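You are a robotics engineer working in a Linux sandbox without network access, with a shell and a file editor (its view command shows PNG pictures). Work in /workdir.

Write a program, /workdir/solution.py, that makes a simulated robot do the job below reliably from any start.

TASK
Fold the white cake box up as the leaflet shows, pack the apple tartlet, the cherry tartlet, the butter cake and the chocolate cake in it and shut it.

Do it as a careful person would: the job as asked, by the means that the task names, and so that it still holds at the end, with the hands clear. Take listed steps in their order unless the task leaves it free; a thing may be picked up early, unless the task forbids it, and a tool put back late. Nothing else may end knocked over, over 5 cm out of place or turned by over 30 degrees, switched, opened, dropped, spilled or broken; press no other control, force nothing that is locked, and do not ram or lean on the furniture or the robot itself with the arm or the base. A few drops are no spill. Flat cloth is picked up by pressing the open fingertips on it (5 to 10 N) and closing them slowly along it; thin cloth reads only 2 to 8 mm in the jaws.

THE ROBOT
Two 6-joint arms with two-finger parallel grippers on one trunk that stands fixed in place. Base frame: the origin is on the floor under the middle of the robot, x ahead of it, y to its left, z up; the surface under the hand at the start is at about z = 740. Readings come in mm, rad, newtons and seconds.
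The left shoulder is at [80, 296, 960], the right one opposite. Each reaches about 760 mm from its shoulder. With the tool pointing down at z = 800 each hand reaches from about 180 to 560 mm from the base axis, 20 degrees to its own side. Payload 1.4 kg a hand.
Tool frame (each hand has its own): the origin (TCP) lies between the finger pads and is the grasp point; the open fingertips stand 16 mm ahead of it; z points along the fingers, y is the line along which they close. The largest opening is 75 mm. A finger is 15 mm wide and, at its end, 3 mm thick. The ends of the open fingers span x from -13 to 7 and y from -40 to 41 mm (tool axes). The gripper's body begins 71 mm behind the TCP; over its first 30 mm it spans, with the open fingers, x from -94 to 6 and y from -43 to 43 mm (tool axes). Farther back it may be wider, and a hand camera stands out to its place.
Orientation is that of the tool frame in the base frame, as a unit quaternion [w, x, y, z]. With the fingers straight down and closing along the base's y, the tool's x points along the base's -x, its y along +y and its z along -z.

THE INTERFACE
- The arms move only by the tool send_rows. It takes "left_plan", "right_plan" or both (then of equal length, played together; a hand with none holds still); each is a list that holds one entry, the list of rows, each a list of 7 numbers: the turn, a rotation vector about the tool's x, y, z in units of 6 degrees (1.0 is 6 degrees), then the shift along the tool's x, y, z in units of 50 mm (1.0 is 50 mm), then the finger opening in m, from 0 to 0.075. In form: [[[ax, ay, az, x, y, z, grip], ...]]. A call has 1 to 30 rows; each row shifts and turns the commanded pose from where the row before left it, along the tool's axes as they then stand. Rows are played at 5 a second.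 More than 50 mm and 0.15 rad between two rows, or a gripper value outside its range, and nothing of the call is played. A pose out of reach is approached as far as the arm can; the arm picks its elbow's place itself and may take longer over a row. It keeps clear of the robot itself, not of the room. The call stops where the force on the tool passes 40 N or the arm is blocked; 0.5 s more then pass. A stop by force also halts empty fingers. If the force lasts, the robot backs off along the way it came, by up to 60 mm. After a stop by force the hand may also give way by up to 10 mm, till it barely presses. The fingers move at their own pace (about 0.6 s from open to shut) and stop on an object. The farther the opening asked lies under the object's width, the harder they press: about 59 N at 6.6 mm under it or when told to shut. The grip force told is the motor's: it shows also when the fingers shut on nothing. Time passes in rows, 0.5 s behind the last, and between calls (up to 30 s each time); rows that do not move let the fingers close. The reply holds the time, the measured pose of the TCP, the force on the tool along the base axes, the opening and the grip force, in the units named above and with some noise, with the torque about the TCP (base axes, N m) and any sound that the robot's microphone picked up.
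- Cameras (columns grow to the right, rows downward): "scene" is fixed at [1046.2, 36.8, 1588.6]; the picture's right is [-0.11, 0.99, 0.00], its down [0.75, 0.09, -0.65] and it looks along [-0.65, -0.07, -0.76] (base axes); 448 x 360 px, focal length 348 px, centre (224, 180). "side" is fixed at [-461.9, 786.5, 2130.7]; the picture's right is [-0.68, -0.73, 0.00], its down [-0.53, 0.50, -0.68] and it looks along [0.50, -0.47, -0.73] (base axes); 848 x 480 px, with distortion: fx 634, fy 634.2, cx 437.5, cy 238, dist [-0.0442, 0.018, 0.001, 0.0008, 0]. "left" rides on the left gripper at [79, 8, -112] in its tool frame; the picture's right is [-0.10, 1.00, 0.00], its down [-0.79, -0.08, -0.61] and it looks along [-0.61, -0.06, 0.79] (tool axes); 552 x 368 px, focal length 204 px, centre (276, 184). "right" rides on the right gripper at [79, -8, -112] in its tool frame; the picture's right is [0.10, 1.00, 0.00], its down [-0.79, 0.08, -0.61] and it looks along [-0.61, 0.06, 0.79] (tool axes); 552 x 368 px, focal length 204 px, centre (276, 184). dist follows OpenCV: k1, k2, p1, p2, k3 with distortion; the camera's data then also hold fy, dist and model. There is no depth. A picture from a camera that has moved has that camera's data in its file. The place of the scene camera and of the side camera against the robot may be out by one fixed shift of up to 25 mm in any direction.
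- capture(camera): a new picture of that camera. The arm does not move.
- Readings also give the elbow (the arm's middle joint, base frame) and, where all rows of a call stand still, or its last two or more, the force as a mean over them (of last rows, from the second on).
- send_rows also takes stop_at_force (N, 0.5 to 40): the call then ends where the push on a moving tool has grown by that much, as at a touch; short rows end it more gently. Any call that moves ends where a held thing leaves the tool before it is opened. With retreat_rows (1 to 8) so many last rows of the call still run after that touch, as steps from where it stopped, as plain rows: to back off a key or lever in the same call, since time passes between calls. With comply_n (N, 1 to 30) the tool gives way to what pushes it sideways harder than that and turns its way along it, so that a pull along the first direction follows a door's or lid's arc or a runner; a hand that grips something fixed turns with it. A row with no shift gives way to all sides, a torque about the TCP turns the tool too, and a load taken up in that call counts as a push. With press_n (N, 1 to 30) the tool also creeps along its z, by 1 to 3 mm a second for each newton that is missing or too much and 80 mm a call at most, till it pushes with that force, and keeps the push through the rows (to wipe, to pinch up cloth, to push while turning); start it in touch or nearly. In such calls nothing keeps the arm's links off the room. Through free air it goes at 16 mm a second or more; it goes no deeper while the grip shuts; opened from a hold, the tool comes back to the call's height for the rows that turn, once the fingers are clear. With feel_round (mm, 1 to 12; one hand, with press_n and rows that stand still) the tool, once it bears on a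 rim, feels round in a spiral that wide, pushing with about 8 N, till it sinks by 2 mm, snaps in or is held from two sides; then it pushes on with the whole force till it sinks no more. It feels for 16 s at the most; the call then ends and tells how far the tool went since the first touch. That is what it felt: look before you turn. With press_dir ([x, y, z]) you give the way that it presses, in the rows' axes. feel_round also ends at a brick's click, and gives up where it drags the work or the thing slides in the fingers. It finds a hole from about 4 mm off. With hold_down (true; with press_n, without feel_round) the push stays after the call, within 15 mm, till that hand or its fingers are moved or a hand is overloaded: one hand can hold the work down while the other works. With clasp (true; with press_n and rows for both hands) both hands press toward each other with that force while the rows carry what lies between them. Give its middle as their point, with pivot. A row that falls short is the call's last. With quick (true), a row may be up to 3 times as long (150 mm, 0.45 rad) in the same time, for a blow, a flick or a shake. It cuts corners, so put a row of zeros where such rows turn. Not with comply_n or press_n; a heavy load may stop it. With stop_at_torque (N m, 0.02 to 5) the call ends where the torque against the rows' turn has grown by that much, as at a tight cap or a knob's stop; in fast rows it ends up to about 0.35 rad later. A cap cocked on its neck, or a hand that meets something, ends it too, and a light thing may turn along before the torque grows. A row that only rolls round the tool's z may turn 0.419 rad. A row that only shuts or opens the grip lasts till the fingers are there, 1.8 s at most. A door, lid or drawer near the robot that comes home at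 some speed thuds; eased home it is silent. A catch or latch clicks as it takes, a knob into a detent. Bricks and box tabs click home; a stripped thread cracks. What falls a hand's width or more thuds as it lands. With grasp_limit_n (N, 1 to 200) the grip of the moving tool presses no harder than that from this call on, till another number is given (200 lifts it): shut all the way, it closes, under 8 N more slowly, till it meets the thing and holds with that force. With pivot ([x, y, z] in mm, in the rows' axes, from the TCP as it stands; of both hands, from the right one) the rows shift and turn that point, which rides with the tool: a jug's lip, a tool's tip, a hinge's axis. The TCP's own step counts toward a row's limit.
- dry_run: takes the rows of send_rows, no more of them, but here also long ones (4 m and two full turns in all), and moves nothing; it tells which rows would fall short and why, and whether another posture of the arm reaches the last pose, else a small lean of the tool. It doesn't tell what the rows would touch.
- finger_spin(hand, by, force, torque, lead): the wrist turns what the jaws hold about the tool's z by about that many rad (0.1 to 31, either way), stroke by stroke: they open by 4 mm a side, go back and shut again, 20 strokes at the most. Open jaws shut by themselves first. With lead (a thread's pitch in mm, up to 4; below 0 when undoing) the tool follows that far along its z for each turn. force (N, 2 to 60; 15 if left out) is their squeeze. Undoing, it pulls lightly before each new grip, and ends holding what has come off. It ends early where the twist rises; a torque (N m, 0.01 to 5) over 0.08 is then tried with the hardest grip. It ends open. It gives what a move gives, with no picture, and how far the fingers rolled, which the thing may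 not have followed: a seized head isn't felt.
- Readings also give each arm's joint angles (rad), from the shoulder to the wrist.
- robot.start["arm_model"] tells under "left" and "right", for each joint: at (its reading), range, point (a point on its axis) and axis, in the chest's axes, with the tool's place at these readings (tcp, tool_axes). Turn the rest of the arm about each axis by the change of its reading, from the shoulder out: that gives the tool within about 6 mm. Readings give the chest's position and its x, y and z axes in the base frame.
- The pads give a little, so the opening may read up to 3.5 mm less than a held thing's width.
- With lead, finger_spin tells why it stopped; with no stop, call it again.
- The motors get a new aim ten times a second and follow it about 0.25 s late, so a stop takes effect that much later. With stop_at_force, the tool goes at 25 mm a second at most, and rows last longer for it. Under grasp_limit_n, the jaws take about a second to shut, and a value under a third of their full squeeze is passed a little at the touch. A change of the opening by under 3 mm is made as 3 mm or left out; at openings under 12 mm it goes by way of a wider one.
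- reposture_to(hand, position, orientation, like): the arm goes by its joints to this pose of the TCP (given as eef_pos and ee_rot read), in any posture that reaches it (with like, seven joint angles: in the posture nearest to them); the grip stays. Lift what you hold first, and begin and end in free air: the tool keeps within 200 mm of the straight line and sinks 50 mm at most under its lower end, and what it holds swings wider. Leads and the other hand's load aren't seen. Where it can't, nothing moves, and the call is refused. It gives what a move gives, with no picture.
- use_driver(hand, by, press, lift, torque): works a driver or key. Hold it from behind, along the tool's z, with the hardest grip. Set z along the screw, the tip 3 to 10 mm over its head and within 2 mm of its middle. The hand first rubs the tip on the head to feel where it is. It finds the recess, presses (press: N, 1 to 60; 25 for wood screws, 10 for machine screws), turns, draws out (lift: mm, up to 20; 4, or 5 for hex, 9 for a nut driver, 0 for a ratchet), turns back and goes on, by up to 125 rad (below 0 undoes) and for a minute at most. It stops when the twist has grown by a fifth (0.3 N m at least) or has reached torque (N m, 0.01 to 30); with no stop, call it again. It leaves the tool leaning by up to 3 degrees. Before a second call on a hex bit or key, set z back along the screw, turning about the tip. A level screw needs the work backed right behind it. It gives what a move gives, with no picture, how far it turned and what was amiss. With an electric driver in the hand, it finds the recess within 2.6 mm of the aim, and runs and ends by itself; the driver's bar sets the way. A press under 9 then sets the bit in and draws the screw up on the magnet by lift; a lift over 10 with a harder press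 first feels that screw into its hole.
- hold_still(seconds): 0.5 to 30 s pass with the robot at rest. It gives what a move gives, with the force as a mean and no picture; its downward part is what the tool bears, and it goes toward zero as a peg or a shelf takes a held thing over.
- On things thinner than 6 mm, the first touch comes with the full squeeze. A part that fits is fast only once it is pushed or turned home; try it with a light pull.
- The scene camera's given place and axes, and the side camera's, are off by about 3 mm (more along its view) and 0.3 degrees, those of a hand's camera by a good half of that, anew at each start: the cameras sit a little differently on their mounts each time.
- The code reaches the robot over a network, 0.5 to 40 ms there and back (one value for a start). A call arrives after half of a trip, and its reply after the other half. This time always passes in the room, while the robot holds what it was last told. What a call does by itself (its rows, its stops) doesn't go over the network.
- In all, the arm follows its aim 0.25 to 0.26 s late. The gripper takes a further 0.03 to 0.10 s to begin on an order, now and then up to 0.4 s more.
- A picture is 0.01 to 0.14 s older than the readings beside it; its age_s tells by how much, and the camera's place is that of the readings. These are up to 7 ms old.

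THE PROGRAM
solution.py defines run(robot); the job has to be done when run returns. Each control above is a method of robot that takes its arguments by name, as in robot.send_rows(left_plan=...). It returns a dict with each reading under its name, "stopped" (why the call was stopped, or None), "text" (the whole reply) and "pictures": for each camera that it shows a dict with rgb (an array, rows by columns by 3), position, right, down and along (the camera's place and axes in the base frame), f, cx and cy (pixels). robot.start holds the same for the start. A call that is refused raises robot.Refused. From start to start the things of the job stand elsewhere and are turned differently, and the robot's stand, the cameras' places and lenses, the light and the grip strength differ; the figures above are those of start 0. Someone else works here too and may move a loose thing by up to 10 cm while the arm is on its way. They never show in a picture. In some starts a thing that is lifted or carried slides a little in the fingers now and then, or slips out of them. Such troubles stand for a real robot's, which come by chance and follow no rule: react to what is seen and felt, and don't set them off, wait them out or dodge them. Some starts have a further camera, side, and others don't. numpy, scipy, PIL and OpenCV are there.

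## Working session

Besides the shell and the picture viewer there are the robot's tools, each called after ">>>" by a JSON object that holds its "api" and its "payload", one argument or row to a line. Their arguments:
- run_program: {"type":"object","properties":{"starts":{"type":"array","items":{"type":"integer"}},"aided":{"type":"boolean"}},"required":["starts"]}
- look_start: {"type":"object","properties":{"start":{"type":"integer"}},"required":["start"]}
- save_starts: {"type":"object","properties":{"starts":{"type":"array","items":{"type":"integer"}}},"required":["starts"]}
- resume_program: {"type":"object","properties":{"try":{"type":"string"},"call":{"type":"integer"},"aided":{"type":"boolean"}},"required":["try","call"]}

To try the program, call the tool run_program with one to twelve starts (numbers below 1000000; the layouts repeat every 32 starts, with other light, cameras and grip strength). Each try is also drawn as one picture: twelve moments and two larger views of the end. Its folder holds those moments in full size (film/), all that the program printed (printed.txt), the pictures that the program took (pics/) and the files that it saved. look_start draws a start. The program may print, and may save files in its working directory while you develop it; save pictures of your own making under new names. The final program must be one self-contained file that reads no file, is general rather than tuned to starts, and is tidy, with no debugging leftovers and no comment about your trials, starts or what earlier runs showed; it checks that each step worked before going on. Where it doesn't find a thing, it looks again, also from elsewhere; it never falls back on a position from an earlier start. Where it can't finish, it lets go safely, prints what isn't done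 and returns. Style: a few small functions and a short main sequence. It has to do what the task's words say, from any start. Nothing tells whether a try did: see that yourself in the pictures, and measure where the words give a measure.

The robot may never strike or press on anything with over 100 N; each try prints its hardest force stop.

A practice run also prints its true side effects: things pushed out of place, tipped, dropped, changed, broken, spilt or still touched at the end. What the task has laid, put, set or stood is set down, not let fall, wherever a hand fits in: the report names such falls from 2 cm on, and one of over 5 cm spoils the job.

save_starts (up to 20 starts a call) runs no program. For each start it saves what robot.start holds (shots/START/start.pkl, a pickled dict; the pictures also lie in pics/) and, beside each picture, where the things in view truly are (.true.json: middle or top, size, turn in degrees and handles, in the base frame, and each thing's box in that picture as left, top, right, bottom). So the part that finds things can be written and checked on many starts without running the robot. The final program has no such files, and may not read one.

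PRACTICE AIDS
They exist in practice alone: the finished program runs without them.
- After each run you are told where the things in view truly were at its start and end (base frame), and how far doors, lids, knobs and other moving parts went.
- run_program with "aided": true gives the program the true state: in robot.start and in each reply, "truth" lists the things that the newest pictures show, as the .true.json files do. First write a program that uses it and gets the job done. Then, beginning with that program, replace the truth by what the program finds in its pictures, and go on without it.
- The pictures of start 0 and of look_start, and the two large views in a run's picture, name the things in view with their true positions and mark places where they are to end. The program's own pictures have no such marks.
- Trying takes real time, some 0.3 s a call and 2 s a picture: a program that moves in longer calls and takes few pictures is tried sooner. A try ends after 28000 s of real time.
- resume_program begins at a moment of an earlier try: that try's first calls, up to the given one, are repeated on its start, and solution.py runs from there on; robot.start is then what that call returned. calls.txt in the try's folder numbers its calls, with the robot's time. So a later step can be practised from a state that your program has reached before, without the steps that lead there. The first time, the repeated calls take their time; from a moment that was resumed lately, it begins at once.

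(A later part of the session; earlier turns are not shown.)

```bash
cd /workdir && cat src/d_vis.py src/e_rig.py
```

```text
def rim(outline, step=4.0):
    """Points along an outline, and its direction at each."""
    corners = np.c_[outline, np.zeros(len(outline))]
    sides = [(a, b, int(np.linalg.norm(b - a) / step)) for a, b in zip(corners, np.roll(corners, -1, 0))]
    return np.array([(a + (b - a) * (k + 0.5) / n, unit(b - a)) for a, b, n in sides for k in range(n)]).swapaxes(0, 1)


RIMS = {name: rim(panel[3]) for name, panel in PANELS.items()}
RIMS['floor'] = np.hstack([RIMS['floor'], *map(rim, SLOTS)])
CELL = 4.0
GRID = np.stack(np.meshgrid(np.arange(0, 1100, CELL), np.arange(-760, 760, CELL), [TABLE]), -1)[:, :, 0]


def blueness(rgb):
    return np.log((rgb[..., 2] + 8) / (rgb[..., 0] + 8))


def sample(image, uv, border=cv2.BORDER_REPLICATE):
    return cv2.remap(image, *np.moveaxis(uv, -1, 0).astype(np.float32), cv2.INTER_LINEAR, borderMode=border)


def grown(mask, by):
    """The mask grown by so many pixels, or shrunk if that is below 0."""
    disc = cv2.getStructuringElement(cv2.MORPH_ELLIPSE, (2 * abs(by) + 1,) * 2)
    return (cv2.dilate if by > 0 else cv2.erode)(mask.astype(np.uint8), disc) > 0


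def draw(shape, panels):
    """A mask of polygons, each given as rings in pixels."""
    mask = np.zeros(shape, np.uint8)
    for rings in panels:
        cv2.fillPoly(mask, [np.int32(8 * np.clip(ring, -2e4, 2e4)) for ring in rings], 1, shift=3)
    return mask


def faces(box, state):
    """Both faces and the middle of every panel, as rings of corners."""
    return [[apply(T, np.c_[ring, np.full(len(ring), z)]) for ring in [PANELS[name][3]] + SLOTS * (name == 'floor')]
            for name, T in panel_poses(box, state).items() for z in (-SKIN, 0, SKIN)]


class View:
    """A picture with its camera's pose, sorted by colour into the blue table and the white card."""

    def __init__(self, pic):
        self.pose = pose(pic['position'], square([pic['right'], pic['down'], pic['along']]).T)
        self.focus, self.centre = pic['f'], np.array([pic['cx'], pic['cy']]) - 0.5
        self.rgb = cv2.GaussianBlur(pic['rgb'].astype(np.float32), (0, 0), 0.7)
        self.shape, blue = self.rgb.shape[:2], blueness(self.rgb)
        self.tint = blue - np.median(np.r_[0.4, blue[(blue > 0.2) & (self.rgb[..., 2] > 70)]])
        self.table = (self.tint > -0.2) & (self.rgb[..., 2] > 60)
        self.card = (self.tint < -0.2) & (self.tint > -0.75) & (self.rgb.min(2) > 75)

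    def pixels(self, points, camera=None):
        """Where points lie in the picture, for the camera's own pose or another."""
        d = apply(inv(self.pose if camera is None else camera), points)
        return self.focus * d[..., :2] / np.maximum(d[..., 2:], 5.0) + self.centre

    def at(self, layer, points=GRID):
        """A layer of the picture as seen at points in the room; 0 outside the picture."""
        return sample(layer.astype(np.float32), np.clip(self.pixels(points), -9, 9e3), cv2.BORDER_CONSTANT)

    def silhouette(self, box, state, camera=None):
        return draw(self.shape, [[self.pixels(ring, camera) for ring in rings] for rings in faces(box, state)])

    def belies(self, box, state, camera=None):
        """Whether the table shows where the box should be."""
        inside = grown(self.silhouette(box, state, camera), -4)
        return self.table[inside].sum() > 0.04 * self.card[inside].sum() + 60

    def search(self, place, state):
        """The places where the box's shape fits the picture best, the best first."""
        evidence, eye, found = self.at(1.0 * self.card - self.table), self.pose[:3, 3], []
        cast = lambda P: (eye + (P - eye) * (eye[2] - TABLE) / (eye[2] - P[:, 2:]))[:, :2]
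        for yaw in range(-180, 180, 4):
            shape = draw((201, 201), [[(cast(ring) - place[:2]) / CELL + 100 for ring in rings] for rings in faces(on_table(*place[:2], yaw), state)[1::3]]) > 0
            inner, outer = shape & ~grown(shape, -6), grown(shape, 4) & ~shape
            fit = cv2.filter2D(evidence, -1, shape / shape.sum() + inner / inner.sum() - 2 * outer / outer.sum(), borderType=cv2.BORDER_CONSTANT)
            found.append((fit.max(), *GRID.reshape(-1, 3)[fit.argmax(), :2], yaw))
        peaks = [f for k, f in enumerate(found) if f[0] >= max(found[(k + d) % len(found)][0] for d in range(-5, 6))]
        return [np.array(f[1:]) for f in sorted(peaks, reverse=True)[:2]]

    def guess(self, box, state, loose):
        """The state with the loose panels at the angles that explain the picture best."""
        evidence = 1.0 * self.card - self.table
        for name in [*loose, *loose]:
            tries = [state] + [{**state, name: angle} for angle in range(0, 111, 6)]
            state = max(tries, key=lambda s: evidence[self.silhouette(box, s) > 0].sum() - 4 * abs(s.get(name, 0) - state.get(name, 0)))
        return state

    def cakes(self, around, top):
        """The warm-coloured discs of a cake's size at that height: their places, how sure they are, and how much green they have."""
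        steps = np.arange(-240, 240, 1.5)
        grid = np.stack(np.meshgrid(around[0] + steps, around[1] + steps, [top]), -1)[:, :, 0]
        rgb = self.at(self.rgb, grid)
        slope = (cv2.Sobel(np.log(rgb + 12), -1, 1, 0) + 1j * cv2.Sobel(np.log(rgb + 12), -1, 0, 1)) ** 2
        edge, near = slope.sum(2) / (np.abs(slope).sum(2) + 0.3), steps[140:181] + 1j * steps[140:181, None]
        ring, disc = np.exp(2j * np.angle(near) - (np.abs(near) - 25) ** 2 / 4), np.abs(near) < 21
        fit = sum(cv2.filter2D(part(edge), -1, part(ring) / np.abs(ring).sum()) for part in (np.real, np.imag))
        warm, green = (cv2.filter2D(np.float32(layer), -1, disc / disc.sum()) for layer in (rgb[..., 0] > 1.2 * rgb[..., 2], rgb[..., 1]))
        peaks = (fit > 0.36) & (warm > 0.6) & (fit == cv2.dilate(fit, np.ones((25, 25))))
        return list(zip(grid[peaks], fit[peaks], green[peaks]))

    def outline(self, camera, state):
        """The points of the panels' rims that lie on the box's silhouette: panel, places in it, outward directions in the picture."""
        mask, found = 255 * self.silhouette(np.eye(4), state, camera), []
        for (name, T), face in itertools.product(panel_poses(np.eye(4), state).items(), (SKIN * Z, -SKIN * Z)):
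            (P, along), C = RIMS[name], inv(T) @ camera
            uv, ahead, inward, behind = (self.pixels(P + face + d, C) for d in (0, along, np.cross(Z, along), -2 * face))
            out = (ahead - uv)[:, ::-1] * (1, -1) / (np.linalg.norm(ahead - uv, axis=1)[:, None] + 1e-9)
            out *= np.sign(np.sum(out * (uv - inward), 1))[:, None]
            ok = (apply(inv(C), P)[:, 2] > 30) & np.all((uv > 4) & (uv + 5 < self.shape[::-1]), 1) & (np.sum(out * (uv - behind), 1) >= 0)
            ok &= sample(mask, (uv + 2.2 * out)[None])[0] < 60
            if ok.any():
                found.append((name, P[ok] + face, out[ok]))
        return found

    def edges(self, uv, out, reach):
        """How far out from each point the best step from card to table lies, and whether there is one."""
        steps = np.arange(-reach - 3, reach + 3.01, 0.5)
        rgb = sample(self.rgb, uv[:, None] + out[:, None] * steps[:, None])
        inner, outer, slope = rgb[:, :-12], rgb[:, 12:], rgb[:, 5:-7, 0] - rgb[:, 7:-5, 0]
        ok = (blueness(outer) - blueness(inner) > 0.15) & (inner[..., 0] > np.maximum(1.15 * outer[..., 0], 60))
        ok &= (outer[..., 2] > 0.25 * inner[..., 2]) & (inner[..., 2] > 0.75 * inner[..., 0])
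        score = ok * slope * (1 - 0.5 * (steps[6:-6] / reach) ** 2)
        i, k = np.arange(len(uv)), np.clip(score.argmax(1), 1, score.shape[1] - 2)
        a, b, c = (slope[i, k + d] for d in (-1, 0, 1))
        return steps[6 + k] + np.clip(0.25 * (a - c) / np.minimum(a - 2 * b + c, -1e-3), -0.5, 0.5), score[i, k] > 6

    def fit(self, camera, cover, state, free, reaches):
        """Lay the model's outline on the picture's. Given are the camera's pose in the box's frame with its covariance, and
        the spreads of the angles to be measured. Returns the camera's nudge, its covariance and the new state, or None."""
        prior = np.diag(np.r_[np.zeros(6), 1 / np.square(list(free.values()))])
        prior[:6, :6] = np.linalg.inv(cover)
        guess = lambda x: (nudge(camera, x), {**state, **{name: state.get(name, 0) + by for name, by in zip(free, x[6:])}})

        def where(x):
            C, angles = guess(x)
            poses = panel_poses(inv(C), angles)
            return self.pixels(np.vstack([apply(poses[name], P) for name, P, _ in points]), np.eye(4))

        x = np.zeros(len(prior))
        for reach in reaches:
            points = self.outline(*guess(x))
            if not points:
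                return None
            out, uv, dx = np.vstack([p[2] for p in points]), where(x), 0 * x
            off, seen = self.edges(uv, out, reach)
            J = np.stack([np.sum((where(x + 0.05 * e) - uv) * out, 1) / 0.05 for e in np.eye(len(x))], 1)
            for k in range(8):
                weight = 0.5 * seen / (1 + ((off - J @ dx) / max(0.6, reach / (2 + k))) ** 2)
                H = (J.T * weight) @ J + prior
                dx = np.linalg.solve(H, (J.T * weight) @ off - prior @ x)
            x = x + dx
        good = np.sum(seen & (np.abs(off - J @ dx) < 1.2))
        self.stats = good, seen.sum(), len(seen)
        self.spreads = dict(zip(free, np.sqrt(np.diag(np.linalg.inv(H))[6:])))
        if good >= max(30, 0.7 * seen.sum(), 0.15 * len(seen)):
            return x[:6], np.linalg.inv(H)[:6, :6], guess(x)[1]


NO_PUSH = np.zeros(3)
TOP = block(np.eye(4), (100, -2000, 600), (2000, 2000, TABLE))
AMPLE = 20.0
NEAR, FAR = (12, 8, 5, 3, 3), (24, 16, 10, 6, 4, 3)


class Rig:
    """Both arms, what is known of the box and of the things round it, and moves that keep clear of them."""

    def __init__(self, robot):
        self.robot = robot
        self.arms = [Arm(robot.start, name) for name in SIGN]
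        self.place, self.angles = np.array([420.0, 0, 0]), {}
        self.table, self.tall, self.low = None, [], []
        self.cover = np.diag(np.r_[99, 99, 30, Arm.SPREAD, Arm.SPREAD] ** 2)
        self.holder, self.cakes, self.clicks = None, [], 0
        self.random = np.random.default_rng(0)

    @property
    def box(self):
        return on_table(*self.place)

    def other(self, arm):
        return self.arms[arm is self.arms[0]]

    def scene(self, without=(), box=None, **angles):
        """The box's panels as blocks, with some creases at other angles."""
        blocks = panel_blocks(self.box if box is None else box, {**self.angles, **angles})
        return blocks, blocks[[name not in without for name in BRICK_NAMES]]

    def margin(self, arm, q, width, scene, others=NO_LOAD, T=None):
        """How freely the arm stands at q, in mm; below 0 it cannot stand there."""
        fingers, hand, links, hull = arm.balls(q, width, T)
        things = [*STAND, *self.tall, *self.low]
        own = np.linalg.norm(hand[..., None, :3] - links[..., None, 4:, :3], axis=-1) - hand[..., 3:] - links[..., None, 4:, 3]
        return np.min([2.5 * arm.slack(q), room(hull[..., len(JAWS):, :], [TOP, *things, *scene[0]]) - 5, room(fingers, things) - 3,
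                       4 * room(fingers, scene[1]), 4 * ((fingers[..., 2] - fingers[..., 3]).min(-1) - TABLE + 7),
                       own.min((-1, -2)) + 10, room(hull, STAND) - 10, apart(hull, others) - 15], 0)

    def body(self, arm, q=None):
        return arm.balls(arm.aim if q is None else q, 0)[3]

    def swept(self, option):
        """The balls of an option's arm at all its stations: where they are, and where they are sent to make their push."""
        arm, _, stations = option[:3]
        qs = arm.joints(np.array([station[0] for station in stations]))
        sent = [q + arm.give(q, station[3]) if station[3:] else q for q, station in zip(qs, stations)]
        return self.body(arm, np.array([qs, sent])).reshape(2, -1, 4)

    def ranked(self, options, others=NO_LOAD, least=0):
        """Those options (arm, cost, [(pose, opening, scene)], details) that have the least margin asked, with their scores, the best first."""
        options, groups = list(options), collections.defaultdict(list)
        margins = np.full(len(options), AMPLE)
        for k, (arm, _, stations, *_) in enumerate(options):
            for T, width, scene, *_ in stations[-1:] + stations[:-1]:
                groups[arm, width, id(scene)].append((k, T, scene))
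        for (arm, width, _), group in groups.items():
            if alive := [(k, T) for k, T, _ in group if margins[k] >= least]:
                ks, T = map(np.array, zip(*alive))
                q = arm.joints(T)
                margin = 2.5 * arm.slack(q)
                if (within := margin >= least).any():
                    margin[within] = self.margin(arm, q[within], width, group[0][2], others, T[within])
                np.minimum.at(margins, ks, margin)
        return sorted(((margin - option[1], option) for margin, option in zip(margins, options) if margin >= least), key=lambda pair: -pair[0])

    def hear(self, reply):
        self.clicks += str(reply.get('heard')).count('click')
        for arm in self.arms:
            arm.hear(reply)

    def wait(self, seconds):
        self.hear(self.robot.hold_still(seconds=seconds))

    def play(self, plans, **options):
        """Run each arm in plans through its steps (joint angles, opening, push); tell whether all were played."""
        while all(plans.values()):
            sent, rows = {arm: [(arm.sent, arm.aim)] for arm in plans}, {arm: [] for arm in plans}
            for arm, steps in plans.items():
                for step in steps[:30]:
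                    rows[arm].append(arm.row(*step))
                    sent[arm].append((arm.sent, arm.aim))
            self.reply = self.robot.send_rows(**{arm.name + '_plan': [rows[arm]] for arm in plans}, **options)
            self.hear(self.reply)
            short = re.search(r'row (\d+).*short by ([\d.]+) mm', ' '.join(str(self.reply[key]) for key in self.reply if 'out of reach' in key))
            done = 30
            if self.reply['stopped']:
                log('STOP', self.reply['stopped'])
                for arm in plans:
                    arm.rebase()
                slid = re.search(r'row (\d+).*left the tool', self.reply['stopped'])
                if slid and len(arm.load):
                    arm.load = NO_LOAD
                    return False
                if not slid:
                    return False
                done = int(slid[1]) - 1
            elif short:
                log('SHORT', short[0])
                for arm in plans:
                    (before, arm.aim), (after, _) = sent[arm][int(short[1]) - 1:][:2]
                    step = gap(before, after)
                    arm.sent = nudge(before, step * max(0, 1 - float(short[2]) / (np.linalg.norm(step[:3]) + 0.1)))
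                return False
            plans = {arm: steps[done:] for arm, steps in plans.items()}
        return True

    def together(self, moves, **options):
        """Move each arm in moves through its (poses, openings, pushes)."""
        plans = {arm: list(zip(arm.joints(np.array(poses)), np.broadcast_to(arm.grip if grip is None else grip, len(poses)), np.broadcast_to(push, (len(poses), 3))))
                 for arm, (poses, grip, push) in moves.items()}
        if not self.play(plans, **options):
            raise Trouble('an arm was stopped')

    def move(self, arm, poses, grip=None, push=NO_PUSH, **options):
        self.together({arm: (poses, grip, push)}, **options)

    def go(self, arm, T, grip=None, push=NO_PUSH, step=15.0, **options):
        self.move(arm, line(arm.true(arm.aim), T, step), grip, push, **options)

    def route(self, arm, goal, width):
        """Joint angles along a free way to the goal: straight if possible, else by way of higher places."""
        scene, others, ends = self.scene(), self.body(self.other(arm)), np.array([arm.aim, goal])
        places, leeway = arm.true(ends)[:, :3, 3], np.minimum(self.margin(arm, ends, width, scene, others), 15) - 2

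        def leg(a, b):
            n = int(max(np.abs(b - a).max() / 0.12, np.abs(b - a)[:5].sum() / 0.16, np.abs(b - a)[:3].sum() / 0.075)) + 1
            return np.r_[np.linspace(a, b, n + 1)[1:], [b]]

        def via(q, reach):
            T = pose(self.random.normal([-0.2 * reach, 0, reach], reach / 3)) @ arm.true(q)
            return arm.joints(nudge(T, np.r_[0, 0, 0, self.random.normal(0, reach / 8, 3)]))

        for attempt in range(300):
            a, b = (via(q, self.random.uniform(40, 90 + attempt % 150 * 3)) for q in ends)
            stops = np.array([arm.aim, *([], [b], [a], [a, b])[min(attempt, 3)], goal])
            if arm.slack(stops[1:-1]).min(initial=9) > 3:
                qs = np.vstack([leg(*pair) for pair in zip(stops, stops[1:])])
                wanted = np.minimum((leeway + 0.2 * cdist(arm.true(qs)[:, :3, 3], places)).min(1), 2.5 * arm.slack(qs) - 0.1)
                if np.all(self.margin(arm, qs, width, scene, others) >= np.minimum(wanted, 35 if attempt < 150 else 10)):
                    return qs
        raise Trouble(f'no free way for the {arm.name} arm')

    def travel(self, arm, T, grip=None):
        grip = arm.grip if grip is None else grip
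        if not self.play({arm: [(q, grip, NO_PUSH) for q in self.route(arm, arm.joints(T), grip)]}):
            raise Trouble(f'the {arm.name} arm was stopped on its way')
        if arm.settle():
            log('RESYNC', arm.name, np.degrees(arm.q - arm.aim))
            self.play({arm: [(arm.aim, grip, NO_PUSH)] * 2})

    def park(self, arm):
        home = tool_at([270, -300 * SIGN[arm.name], TABLE + 190], DOWN)
        if np.abs(arm.joints(home) - arm.aim).max() > 0.05:
            self.travel(arm, home)

    def make_room(self, arm):
        """Park an arm; if the other is in its way, that one first."""
        try:
            self.park(arm)
        except Trouble:
            self.park(self.other(arm))
            self.park(arm)

    def clear(self):
        for arm in self.arms:
            self.make_room(arm)

    def snap(self, arm):
        """A view from a hand's camera, placed where that truly is."""
        reply = self.robot.capture(camera=arm.name)
        self.truth = reply.get('truth')
        view = View(reply['pictures'][arm.name])
        view.arm, view.mount, view.pic = arm, inv(arm.read) @ view.pose, reply['pictures'][arm.name]
        arm.errors[25:] = 0
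        view.pose = nudge(arm.true() @ view.mount, arm.errors[19:25])
        return view

    def match(self, view, place, drift, free, reaches):
        """Fit the box to a view, and learn from that where the box, its free panels and the arm are. Tells whether it fitted."""
        arm, n, cover = view.arm, len(Arm.SPREAD), self.cover.copy()
        own = np.arange(n) + 3 + n * self.arms.index(arm)
        cover[own[25:]] = cover[:, own[25:]] = 0
        cover[own[25:], own[25:]] = Arm.SPREAD[25:] ** 2
        cover[:3, :3] += np.diag(np.square([drift[0], drift[0], drift[1]]))
        camera = lambda x: inv(on_table(*x[:3])) @ nudge(arm.true(x=x[own]) @ view.mount, x[own[19:25]])
        x = np.r_[place, self.arms[0].errors, self.arms[1].errors]
        C, J = camera(x), np.zeros((6, len(x)))
        for i in (0, 1, 2, *own):
            J[:, i] = gap(C, camera(x + 0.01 * (np.arange(len(x)) == i))) / 0.01
        S = J @ cover @ J.T
        fit = view.fit(C, S, self.angles, free, reaches)
        record(self, view, C, S, free, fit)
        if not fit or view.belies(inv(nudge(C, fit[0])), fit[2], np.eye(4)):
            return False
        shift, spread, self.angles = fit
        K = cover @ J.T @ np.linalg.inv(S)
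        x += K @ shift
        x += K @ gap(camera(x), nudge(C, shift))
        self.cover = cover - K @ (S - spread) @ K.T
        self.place, self.arms[0].errors, self.arms[1].errors = x[:3], x[3:3 + n], x[3 + n:]
        view.pose = self.box @ camera(x)
        return True

    def look(self, arm, drift=(0.5, 0.2), free={}):
        """Check the box from where the hand is. It may have moved by about so many mm and degrees."""
        view = self.view = self.snap(arm)
        view.fitted = self.match(view, self.place, drift, free, NEAR)
        if not view.fitted and view.belies(self.box, self.angles):
            raise Trouble('the box is not as expected')
        return view

    def confirm(self, arm, panel, least, spread):
        """See that a panel, just let go, stays up."""
        if not (self.look(arm, (2, 1), {panel: spread}).fitted and self.view.spreads[panel] < 0.4 * spread and self.angles[panel] > least):
            raise Trouble(f'the {panel} is not seen to stay up')

    def search(self, arm, loose):
        """Find the box wherever it is in the hand's picture, and however its loose panels stand."""
        view, angles = self.snap(arm), self.angles
        known = [(self.place, (5, 2))] * (self.table is not None)
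        for place, drift in known + [(place, (60, 15)) for place in view.search(self.place, angles)]:
            self.angles = view.guess(on_table(*place), angles, loose)
            if self.match(view, place, drift, dict.fromkeys(loose, 8), FAR):
                return view
        self.angles = angles
```

```bash
cd /workdir && cat src/f_find.py src/g_plan.py src/dbg.py
```

```text
def viewing(rig, arm, target, distance, yaw):
    """Ways to look at a point from that far, with the hand turned by about yaw from the way to its base."""
    sight, scene = turn(Y, -14) @ Z, rig.scene()
    for lean, more, extra in itertools.product(range(0, 51, 10), (0, -20, 20), (0, 50, 100)):
        R = arm.leaning(target, lean, yaw + more)
        yield arm, lean / 5 + abs(more) / 10 + extra / 20, [(tool_at(target, R, HAND[0, :3] + (distance + extra) * sight), 75, scene)]


def face(rig, arm, target, distance, yaw=0):
    """Turn a hand's camera on a point of the table, if there is a way."""
    best = rig.ranked(viewing(rig, arm, np.r_[target[:2], TABLE], distance, yaw), rig.body(rig.other(arm)))
    if best:
        rig.travel(arm, best[0][1][2][0][0], 75)
    return bool(best)


def sight(rig, arm, loose):
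    """A view of the whole box. If the box is not found, the hand looks from other places."""
    for shift, yaw in (((0, 0), 0), ((0, 0), 40), ((0, 160), -20), ((0, -160), 20), ((120, 0), -40)):
        view = face(rig, arm, rig.place[:2] + shift, 320, yaw) and rig.search(arm, loose)
        if view:
            return view
    raise Trouble('the box is not to be seen')


def chart(rig, views):
    """Map the table and what stands on it: that is wherever no view shows the table or the box."""
    free = sum(view.at(grown(grown(view.table, -1), 1) | grown(view.silhouette(rig.box, rig.angles), 3)) for view in views) > 0.5
    outlines = lambda mask: [np.float32(CELL * ring[:, 0] + GRID[0, 0, :2]) for ring in cv2.findContours(np.uint8(mask), cv2.RETR_EXTERNAL, cv2.CHAIN_APPROX_SIMPLE)[0]]
    first = rig.table is None
    if first:
        rig.table = cv2.convexHull(max(outlines(grown(free, -4)), key=cv2.contourArea))[:, 0]
    taken = draw(free.shape, [[(rig.table - GRID[0, 0, :2]) / CELL]]) & ~free
    warm = sum(view.at((view.tint < -0.95) & (view.rgb[..., 0] > 70)) for view in views) > 0.5
    rig.low = []
    for ring in outlines(grown(grown(taken, -4), 4)):
        centre, size, yaw = cv2.minAreaRect(ring)
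        if np.prod(size) < 5e4 and warm[draw(free.shape, [[(ring - GRID[0, 0, :2]) / CELL]]) > 0].mean() > 0.2:
            rig.low.append(block(on_table(*centre, yaw), np.r_[size, 0] / -2 - (3, 3, 0), np.r_[size, 56] / 2 + (3, 3, 0)))
        elif first and np.prod(size) > 2e4:
            corners = cv2.approxPolyDP(ring, 12, True)[:, 0]
            walls = [block(on_table(*a, np.degrees(np.arctan2(*(b - a)[::-1]))), (0, -5, 0), (np.linalg.norm(b - a), 5, 300)) for a, b in zip(corners, np.roll(corners, -1, 0))]
            rig.tall += [wall for wall in walls if room(np.array([[350, y, TABLE, 0] for y in (-150, 0, 150)]), wall) < 450]


def spot_cakes(rig, views):
    """The tops of the cakes on the table: those on the left first, and on each side the lighter first."""
    found = []
    for view in views:
        for top, sure, green in view.cakes(view.pose[:2, 3] + (60, 0), TABLE + 26):
            if cv2.pointPolygonTest(rig.table, (top[0], top[1]), True) > -20:
                found.append((np.linalg.norm(top - view.pose[:3, 3]) / sure, -green, top))
    cakes = []
    for _, shade, top in sorted(found, key=lambda f: f[0]):
        if all(np.linalg.norm(top - other) > 42 for *_, other in cakes):
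            cakes.append((top[1] < rig.place[1], shade, top))
    return [top for *_, top in sorted(cakes[:4], key=lambda cake: cake[:2])]


def survey(rig, loose=()):
    """Find the box and the cakes and chart the table. The first time, more views also teach how the arms differ from their readings."""
    rig.clear()
    views = []
    for arm in rig.arms:
        views.append(sight(rig, arm, loose))
        beside = (470, -320 * SIGN[arm.name])
        for target, distance, yaw in [(rig.place, 220, 55), (rig.place, 220, -55)] * (rig.table is None) + [(beside, 340, 0)]:
            if face(rig, arm, target, distance, yaw):
                views.append(rig.snap(arm))
                rig.match(views[-1], rig.place, (0.5, 0.2), {}, FAR)
        rig.park(arm)
        views.append(rig.snap(arm))
    chart(rig, views)
    rig.cakes = spot_cakes(rig, views)
    note_views(rig, views)


STRADDLE = 34.0
KEEPS = 0.59  # The part of its greatest bend that a crease keeps.
DOUBLE = 'front', 'top', 'inner', 'right front ear', 'left front ear'


def facing(normal, along, lean, flip):
    """A tool orientation that closes along normal and points along the other direction, leaned round normal."""
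    y = flip * unit(normal)
    z = turn(unit(normal), lean) @ unit(along - y * (y @ along))
    return np.c_[np.cross(y, z), y, z]


def steer(rig, arm, rows):
    """Play rows of a pose and a push, both in the box's frame, and perhaps an opening."""
    poses, pushes, *widths = zip(*rows)
    rig.move(arm, [rig.box @ T for T in poses], *widths, push=np.array(pushes) @ rig.box[:3, :3].T)


def pressing(rig, spots, force, option):
    """Ways for the other hand's shut fingers to hold the box down at one of the spots, well away from what the option raises."""
    arm, blocks = rig.other(option[0]), np.unique(np.vstack([station[2][0] for station in option[2][::2]]), axis=0)
    wide, now = blocks.copy(), rig.scene()
    wide[np.abs(wide[:, 2, 2]) < 0.97, :, 4] += 7
    scene, places = (blocks, wide), apply(rig.box, np.c_[spots, np.full(len(spots), 3)])
    turns = [(lean, arm.leaning(places.mean(0), lean, yaw, way)) for lean in (0, 20, 35) for way in (0, -35, 35, -70, 70)[:1 + lean] for yaw in range(-90, 91, 45)]
    leans, poses = map(np.array, zip(*((lean, tool_at(place + 5 * abs(R[2, 0]) * Z, R)) for place in places for lean, R in turns)))
    for lean, T, able in zip(leans, poses, np.minimum(force, arm.strength(arm.joints(poses), -Z))):
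        if able > 0.75 * force:
            yield arm, lean / 20 + force - able, [(pose(45 * Z) @ T, 0, now), (pose(6 * Z) @ T, 0, scene, -able * Z)], inv(rig.box) @ T, able


def best_pair(rig, options, holds, least):
    """The best option for one hand that leaves room for one of the holds of the other, and that hold."""
    best, top, known, swept = None, -np.inf, {}, {}
    for score, option in rig.ranked(options, least=least)[:16]:
        arm, own = option[0], rig.swept(option)
        if arm not in known:
            known[arm] = rig.ranked((hold for hold in holds(option) if hold[0] is not arm), least=least)
        for other, hold in itertools.takewhile(lambda pair: min(score, pair[0] - option[1]) > top + 1, known[arm]):
            if id(hold) not in swept:
                swept[id(hold)] = rig.swept(hold)
            balls, sent = swept[id(hold)]
            margin = apart(balls, own[0]) - 15
            worth = min(score, other - option[1], margin - option[1] - hold[1])
            if margin >= least and worth > top and min(apart(sent, own[1]), room(sent, STAND)) > 18:
                best, top = (option, hold), worth
    return best


def arrange(rig, what, plan, wishes):
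    """The plan for a step, after moving the box if there is none with the least margin asked where it is now."""
    for least in (3, 5, 7):
        found = plan(0)
        if found:
            log('plan', what, *[(o[0].name, round(o[1], 1)) for o in found if len(o) > 3])
            return found
        relocate(rig, wishes, lambda: plan(least))
    raise Trouble(f'no way to {what}')


def let_go(rig):
    """Lift the hand that holds the box down."""
    arm, rig.holder = rig.holder, None
    if arm:
        rig.go(arm, arm.true(arm.aim))
        rig.go(arm, pose(45 * Z) @ arm.true(arm.aim))


def held_down(rig, what, ways, spots, force, wishes):
    """Pick one of the ways to do a step, and let the other hand hold the box down at one of the spots."""
    holds = functools.partial(pressing, rig, spots, force)
    option, (holder, _, _, G, force) = arrange(rig, what, lambda least: best_pair(rig, ways(), holds, least), wishes)
    rig.make_room(option[0])
    rig.travel(holder, pose(45 * Z) @ rig.box @ G, 0)
    rig.look(holder)
    rig.holder = holder
    steer(rig, holder, [(pose(up * Z) @ G, NO_PUSH) for up in (35, 25, 16, 9, 4, 1, 0)] + [(G, -part * force * Z) for part in (0.1, 0.25, 0.45, 0.65, 0.85, 1)])
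    return option


def pinching(rig, panel, spots, leans, states, now=None, width=STRADDLE):
    """Ways to pinch a panel and follow it through the states. Shutting the fingers twists it to the first of them."""
    now, words = now or rig.angles, panel.split()
    ahead, parts = abs(states[0].get(panel, 0) - now.get(panel, 0)), DOUBLE if panel == 'front' else [panel]
    mirror = [SIGN.get(words[0], 1), -1 if 'front' in words else 1, 1]
    picks = [states[k] for k in np.unique(np.linspace(0, len(states) - 1, 6).astype(int))]
    frames = [(panel_poses(rig.box, state)[panel], rig.scene(parts, **state)) for state in picks]
    now, scene = panel_poses(rig.box, now)[panel], rig.scene(parts, **now)
    square_on, width = np.cross(PANELS[panel][2], Z), width + 0.5 * ahead
    for spot, lean, flip in itertools.product(spots, leans, (1, -1)):
        spot = np.r_[spot, 0][:3] * mirror
        G = tool_at(spot, facing(Z, square_on, lean, flip))
        T = tool_at(apply(now, spot), (frames[0][0] @ G)[:3, :3])
        stations = [(backed(T, by), width, scene) for by in (45, 0)] + [(P @ G, 3, scene) for P, scene in frames]
        for arm in rig.arms:
            yield arm, ahead / 8, stations, panel, G, states


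def pinch(rig, grasp, free):
    """Come up to a panel, measure the free angles unless that is None, and shut the fingers on it."""
    arm, _, stations, panel, G, states = grasp
    rig.travel(arm, *stations[0][:2])
    if free is not None:
        rig.look(arm, free=free)
    spot = apply(panel_poses(rig.box, rig.angles)[panel] @ G, TIP)
    twisted = {**rig.angles, panel: max(rig.angles.get(panel, 0), states[0].get(panel, 0))}
    end = panel_poses(rig.box, twisted)[panel] @ G
    T = tool_at(spot, end[:3, :3])
    shut = line(T, end, 6)
    rig.move(arm, line(arm.true(arm.aim), backed(T, 35)) + line(backed(T, 35), T, 8))
    rig.move(arm, shut + shut[-1:] * 3, np.r_[np.linspace(arm.grip, 14, len(shut)), 0, 0, 0]); peek(rig, 'pinched', arm)
    if arm.width < 1:
        raise Trouble(f'missed the {panel}')
    rig.angles, arm.bite = twisted, inv(panel_poses(rig.box, twisted)[panel]) @ arm.true()


def follow(rig, grasp, *stops, push=NO_PUSH, helper=None):
    """Take the pinched panel through the stops. A push given as a number is square to the lid."""
    states = sweep(rig.angles, *stops)
    frames = [panel_poses(rig.box, state) for state in states]
    push = np.array([push * F['lid'][:3, 2] for F in frames]) if np.isscalar(push) else push
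    rig.together({way[0]: ([F[way[3]] @ way[4] for F in frames], None, force) for way, force in ((grasp, push), (helper, -0.5 * push - 2 * Z)) if way})
    rig.angles = states[-1]


def carried(rig, grasp):
    """Update the box's place and pitch from where the hand that pinches it has got to."""
    arm, _, _, panel, _, _ = grasp
    poses = panel_poses(rig.box, rig.angles)
    floor = arm.true() @ inv(arm.bite) @ inv(poses[panel]) @ poses['floor']
    yaw = np.degrees(np.arctan2(floor[1, 0], floor[0, 0]))
    rig.place = np.r_[(apply(floor, -74 * Y) + turn(Z, yaw) @ (74 * Y))[:2], rig.place[2] + wrap(yaw - rig.place[2])]
    pitched = {'pitch': np.degrees(np.arcsin(floor[2, 1]))} if rig.angles.get('pitch') else {}
    rig.angles = {name: a for name, a in rig.angles.items() if name in PANELS} | pitched


def release(rig, arm, width=STRADDLE, **options):
    T = arm.true(arm.aim)
    rig.move(arm, [T] * 2 + line(T, backed(T, 45)), width, **options)


def clearance(rig, state):
    """How far the blank is from the things round it."""
    points = np.vstack([apply(T, RIMS[name][0][::2]) for name, T in panel_poses(rig.box, state).items()])
    return room(np.c_[points, np.zeros(len(points))], [*STAND, *rig.tall, *rig.low])


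def relocate(rig, wishes, good):
    """Drag the box by a side to the free place nearest to the one wished for that is good for the next step."""
    let_go(rig)
    wish = wishes[0]
    start, least = rig.place, min(12, clearance(rig, rig.angles) - 1)
    steps = np.array(list(itertools.product(range(-3, 4), range(-7, 8), range(-3, 4))))
    for step in sorted(steps, key=lambda step: np.linalg.norm(step * (1, 0.6, 1))) * (min(rig.angles.get(hand + ' side', 0) for hand in SIGN) > 60):
        goal = wish + step * (20, 25, 10)
        dx, dy = (inv(rig.box) @ on_table(*goal))[:2, 3]
        states = sweep(rig.angles, {'dx': dx, 'dy': dy, 'spin': wrap(goal[2] - start[2])})
        if clearance(rig, states[-1]) < 12 or any(clearance(rig, state) < least for state in states):
            continue
        rig.place = goal
        fine = good()
        rig.place = start
        best = fine and rig.ranked(way for hand in SIGN for way in pinching(rig, hand + ' side', [(116, y) for y in (-35, 0, 35)], range(-40, 41, 10), states))
        if best:
            log('plan move', start.round(), goal)
            grasp = best[0][1]
            rig.make_room(rig.other(grasp[0]))
            pinch(rig, grasp, {grasp[3]: 3})
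            dx, dy = (inv(rig.box) @ on_table(*goal))[:2, 3]
            follow(rig, grasp, {'dx': dx, 'dy': dy, 'spin': wrap(goal[2] - rig.place[2])})
            carried(rig, grasp)
            release(rig, grasp[0])
            rig.look(grasp[0], (4, 2)); peek(rig, 'moved', grasp[0])
            return
    raise Trouble('no good place for the box')
import pickle
np.set_printoptions(precision=1, suppress=True, linewidth=190)
def log(*a):
    print(*[round(float(v), 1) if isinstance(v, (float, np.floating)) else v for v in a], file=open('log.txt', 'a'))
NAMES = {'front wall': 'front', 'wall top': 'top', 'inner wall': 'inner', 'back wall': 'back', 'lid flap': 'flap', 'right lid wing': 'right wing', 'left lid wing': 'left wing'}
def true_angles(tr):
    return {NAMES.get(t['name'][15:], t['name'][15:]): t['now'] for t in tr or [] if 'now' in t}
def true_box(tr):
    for t in tr or []:
        if t['name'] == 'white cake box': return np.array([*t['centre'], t['yaw'], t['tilt']])
def brief(a):
    return ' '.join(''.join(w[0] for w in k.split()) + ('' if ' ' in k else k[1:3]) + f'={v:.1f}' for k, v in sorted(a.items()) if abs(v) > 1.6)
def record(rig, view, C, S, free, fit):
    n = rig.robot.calls
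    pickle.dump(dict(pic=view.pic, C=C, S=S, free=free, angles=dict(rig.angles), truth=rig.truth, place=rig.place.copy(), pose=view.pose), open(f'look{n:03d}.pkl', 'wb'))
    ta = true_angles(rig.truth)
    log(f'  look{n}', *getattr(view, 'stats', ()), *((fit[0], ' '.join(f"{k}:{fit[2][k]:.1f}/{ta.get(k)}" for k in free), 'BELIED' * int(view.belies(inv(nudge(C, fit[0])), fit[2], np.eye(4)))) if fit else ['none']))
def truth_now(rig, cam):
    rig.truth = rig.robot.capture(camera=cam).get('truth')
def peek(rig, tag, arm, cam=None):
    truth_now(rig, cam or arm.name); B = inv(rig.box)
    a, c = apply(B @ arm.true(), TIP), apply(B @ arm.true(arm.aim), TIP)
    log(f' {rig.robot.calls}', tag, 'off', a - c, np.degrees(rotvec((B @ arm.true())[:3, :3] @ (B @ arm.true(arm.aim))[:3, :3].T)), 'F', B[:3, :3] @ arm.force, 'w', arm.width, rig.reply[arm.name + '_grip_force'], 'oF', B[:3, :3] @ rig.other(arm).force,
        '|', true_box(rig.truth), brief(true_angles(rig.truth)), *rig.robot.heard); rig.robot.heard.clear()
def save(rig, name):
    d = {k: v for k, v in rig.__dict__.items() if k not in ('robot', 'reply')}
    d['arms'] = [a.__dict__ for a in rig.arms]; d['holder'] = rig.holder and rig.holder.name
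    d['calls'] = rig.robot.calls
    pickle.dump(d, open(name + '.pkl', 'wb'))
    log('SAVED', name, 'at call', rig.robot.calls)
class Count:
    def __init__(self, robot, n=0):
        self.r, self.calls, self.start, self.Refused = robot, n, robot.start, robot.Refused
        self.heard = []
    def __getattr__(self, k):
        def f(**kw):
            self.calls += 1
            r = getattr(self.r, k)(**kw)
            self.heard += [f'{key}={v}' for key, v in r.items() if not key.startswith(('left', 'right', 'chest')) and key not in ('t', 'text', 'pictures', 'truth', 'stops so far', 'stopped') and v and not key.startswith('stopped')]
            return r
        return f
def load(robot, f):
    d = pickle.load(open('/workdir/runs/' + f + '.pkl', 'rb'))
    rig = Rig.__new__(Rig)
    rig.__dict__.update(d)
    rig.robot = robot and Count(robot, d['calls'])
    rig.arms = []
    for a in d['arms']:
        arm = Arm.__new__(Arm); arm.load = NO_LOAD; arm.__dict__.update(a); rig.arms.append(arm)
    rig.holder = {a.name: a for a in rig.arms}.get(d['holder'])
    rig.__dict__.setdefault('tall', []); rig.__dict__.setdefault('low', list(d.get('things', {}).values())); rig.__dict__.setdefault('table', None)
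    rig.reply = robot and robot.start; rig.__dict__.setdefault('force', 0)
    return rig
def true_things(rig, start):
    import json, glob
    th = {t['name']: t for f in glob.glob(f'/workdir/shots/{start % 32}/pics/*.true.json') for t in json.load(open(f))['things']}
    rig.place = np.array([*th['white cake box']['centre'][:2], th['white cake box']['yaw']])
    for pair in (('apple tartlet', 'cherry tartlet'), ('butter cake', 'chocolate cake')):
        a, b = (np.array(th[n]['centre'][:2]) for n in pair)
        rig.low.append(block(on_table(*(a + b) / 2, np.degrees(np.arctan2(*(b - a)[::-1]))), (-88, -48, 0), (88, 48, 28)))
def cheat(rig, cam='scene'):
    truth_now(rig, cam); a = true_angles(rig.truth); rig.angles.update(a); log('  cheat', true_box(rig.truth), brief(a))

def begin(robot):
    """A rig placed by the true positions of the layout that the start's truth matches."""
    import json, glob
    rig = Rig(Count(robot))
    tb = true_box(robot.start['truth'])
    def dist(n):
        for f in glob.glob(f'/workdir/shots/{n}/pics/*.true.json'):
            b = true_box(json.load(open(f))['things'])
            if b is not None: return np.abs(b - tb).sum()
    rig.layout = min(range(32), key=dist)
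    true_things(rig, rig.layout)
    return rig
def why(rig, option, others=()):
    arm, out = option[0], {}
    for i, (T, width, scene, *_) in enumerate(option[2]):
        q = arm.joints(T); fingers, hand, links, hull = arm.balls(q, width, T); body = np.r_[hand, links]; things = [*STAND, *rig.tall, *rig.low]
        sl = np.degrees(np.r_[np.minimum(q - arm.range[:, 0], arm.range[:, 1] - q), q[2] - 0.45])
        parts = {f'J{sl.argmin() + 1}': 2.5 * sl.min(), 'body-things': room(body, [TOP, *things]) - 5, 'body-box': room(body, scene[0]) - 5, 'fing-things': room(fingers, things) - 3, 'fing-box': 4 * room(fingers, scene[1]),
                 'fing-table': 4 * (min(fingers[:, 2] - fingers[:, 3]) - TABLE + 7), 'self': apart(body[:len(HAND)], body[len(HAND) + 4:]) + 10, 'stand': room(hull, STAND) - 10}
        if len(others): parts.update({'other': apart(hull, others) - 15})
        for k, v in parts.items():
            if v < out.get(k, (20,))[0]: out[k] = round(v), i
    return out
def whynot(rig, options, others=(), n=6):
    rows = [(o, why(rig, o, others)) for o in options]
    rows.sort(key=lambda r: -min([v[0] for v in r[1].values()], default=20))
    for o, w in rows[:n]: print(o[0].name, round(o[1], 1), w)
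    return [r[0] for r in rows]
def note_views(rig, views):
    pickle.dump(dict(views=[(v.pic, v.pose) for v in views], place=rig.place, angles=rig.angles), open(f'views{rig.robot.calls:03d}.pkl', 'wb'))
    log('survey', rig.place, true_box(rig.truth), 'low', len(rig.low), 'tall', len(rig.tall), 'cakes', *[c[:2].round() for c in rig.cakes])
def true_cakes(rig):
    B = inv(on_table(*true_box(rig.truth)[[0, 1, 3]])) if true_box(rig.truth) is not None else np.eye(4)
    return [(t['name'][:4], apply(B, t['centre']).round(), t.get('tilt')) for t in rig.truth or [] if t['name'].endswith(('tartlet', 'cake'))]
def note_cake(rig, view, top):
    pickle.dump(dict(pic=view.pic, pose=view.pose, truth=rig.truth, top=top), open(f'cake{rig.robot.calls:03d}.pkl', 'wb'))
```

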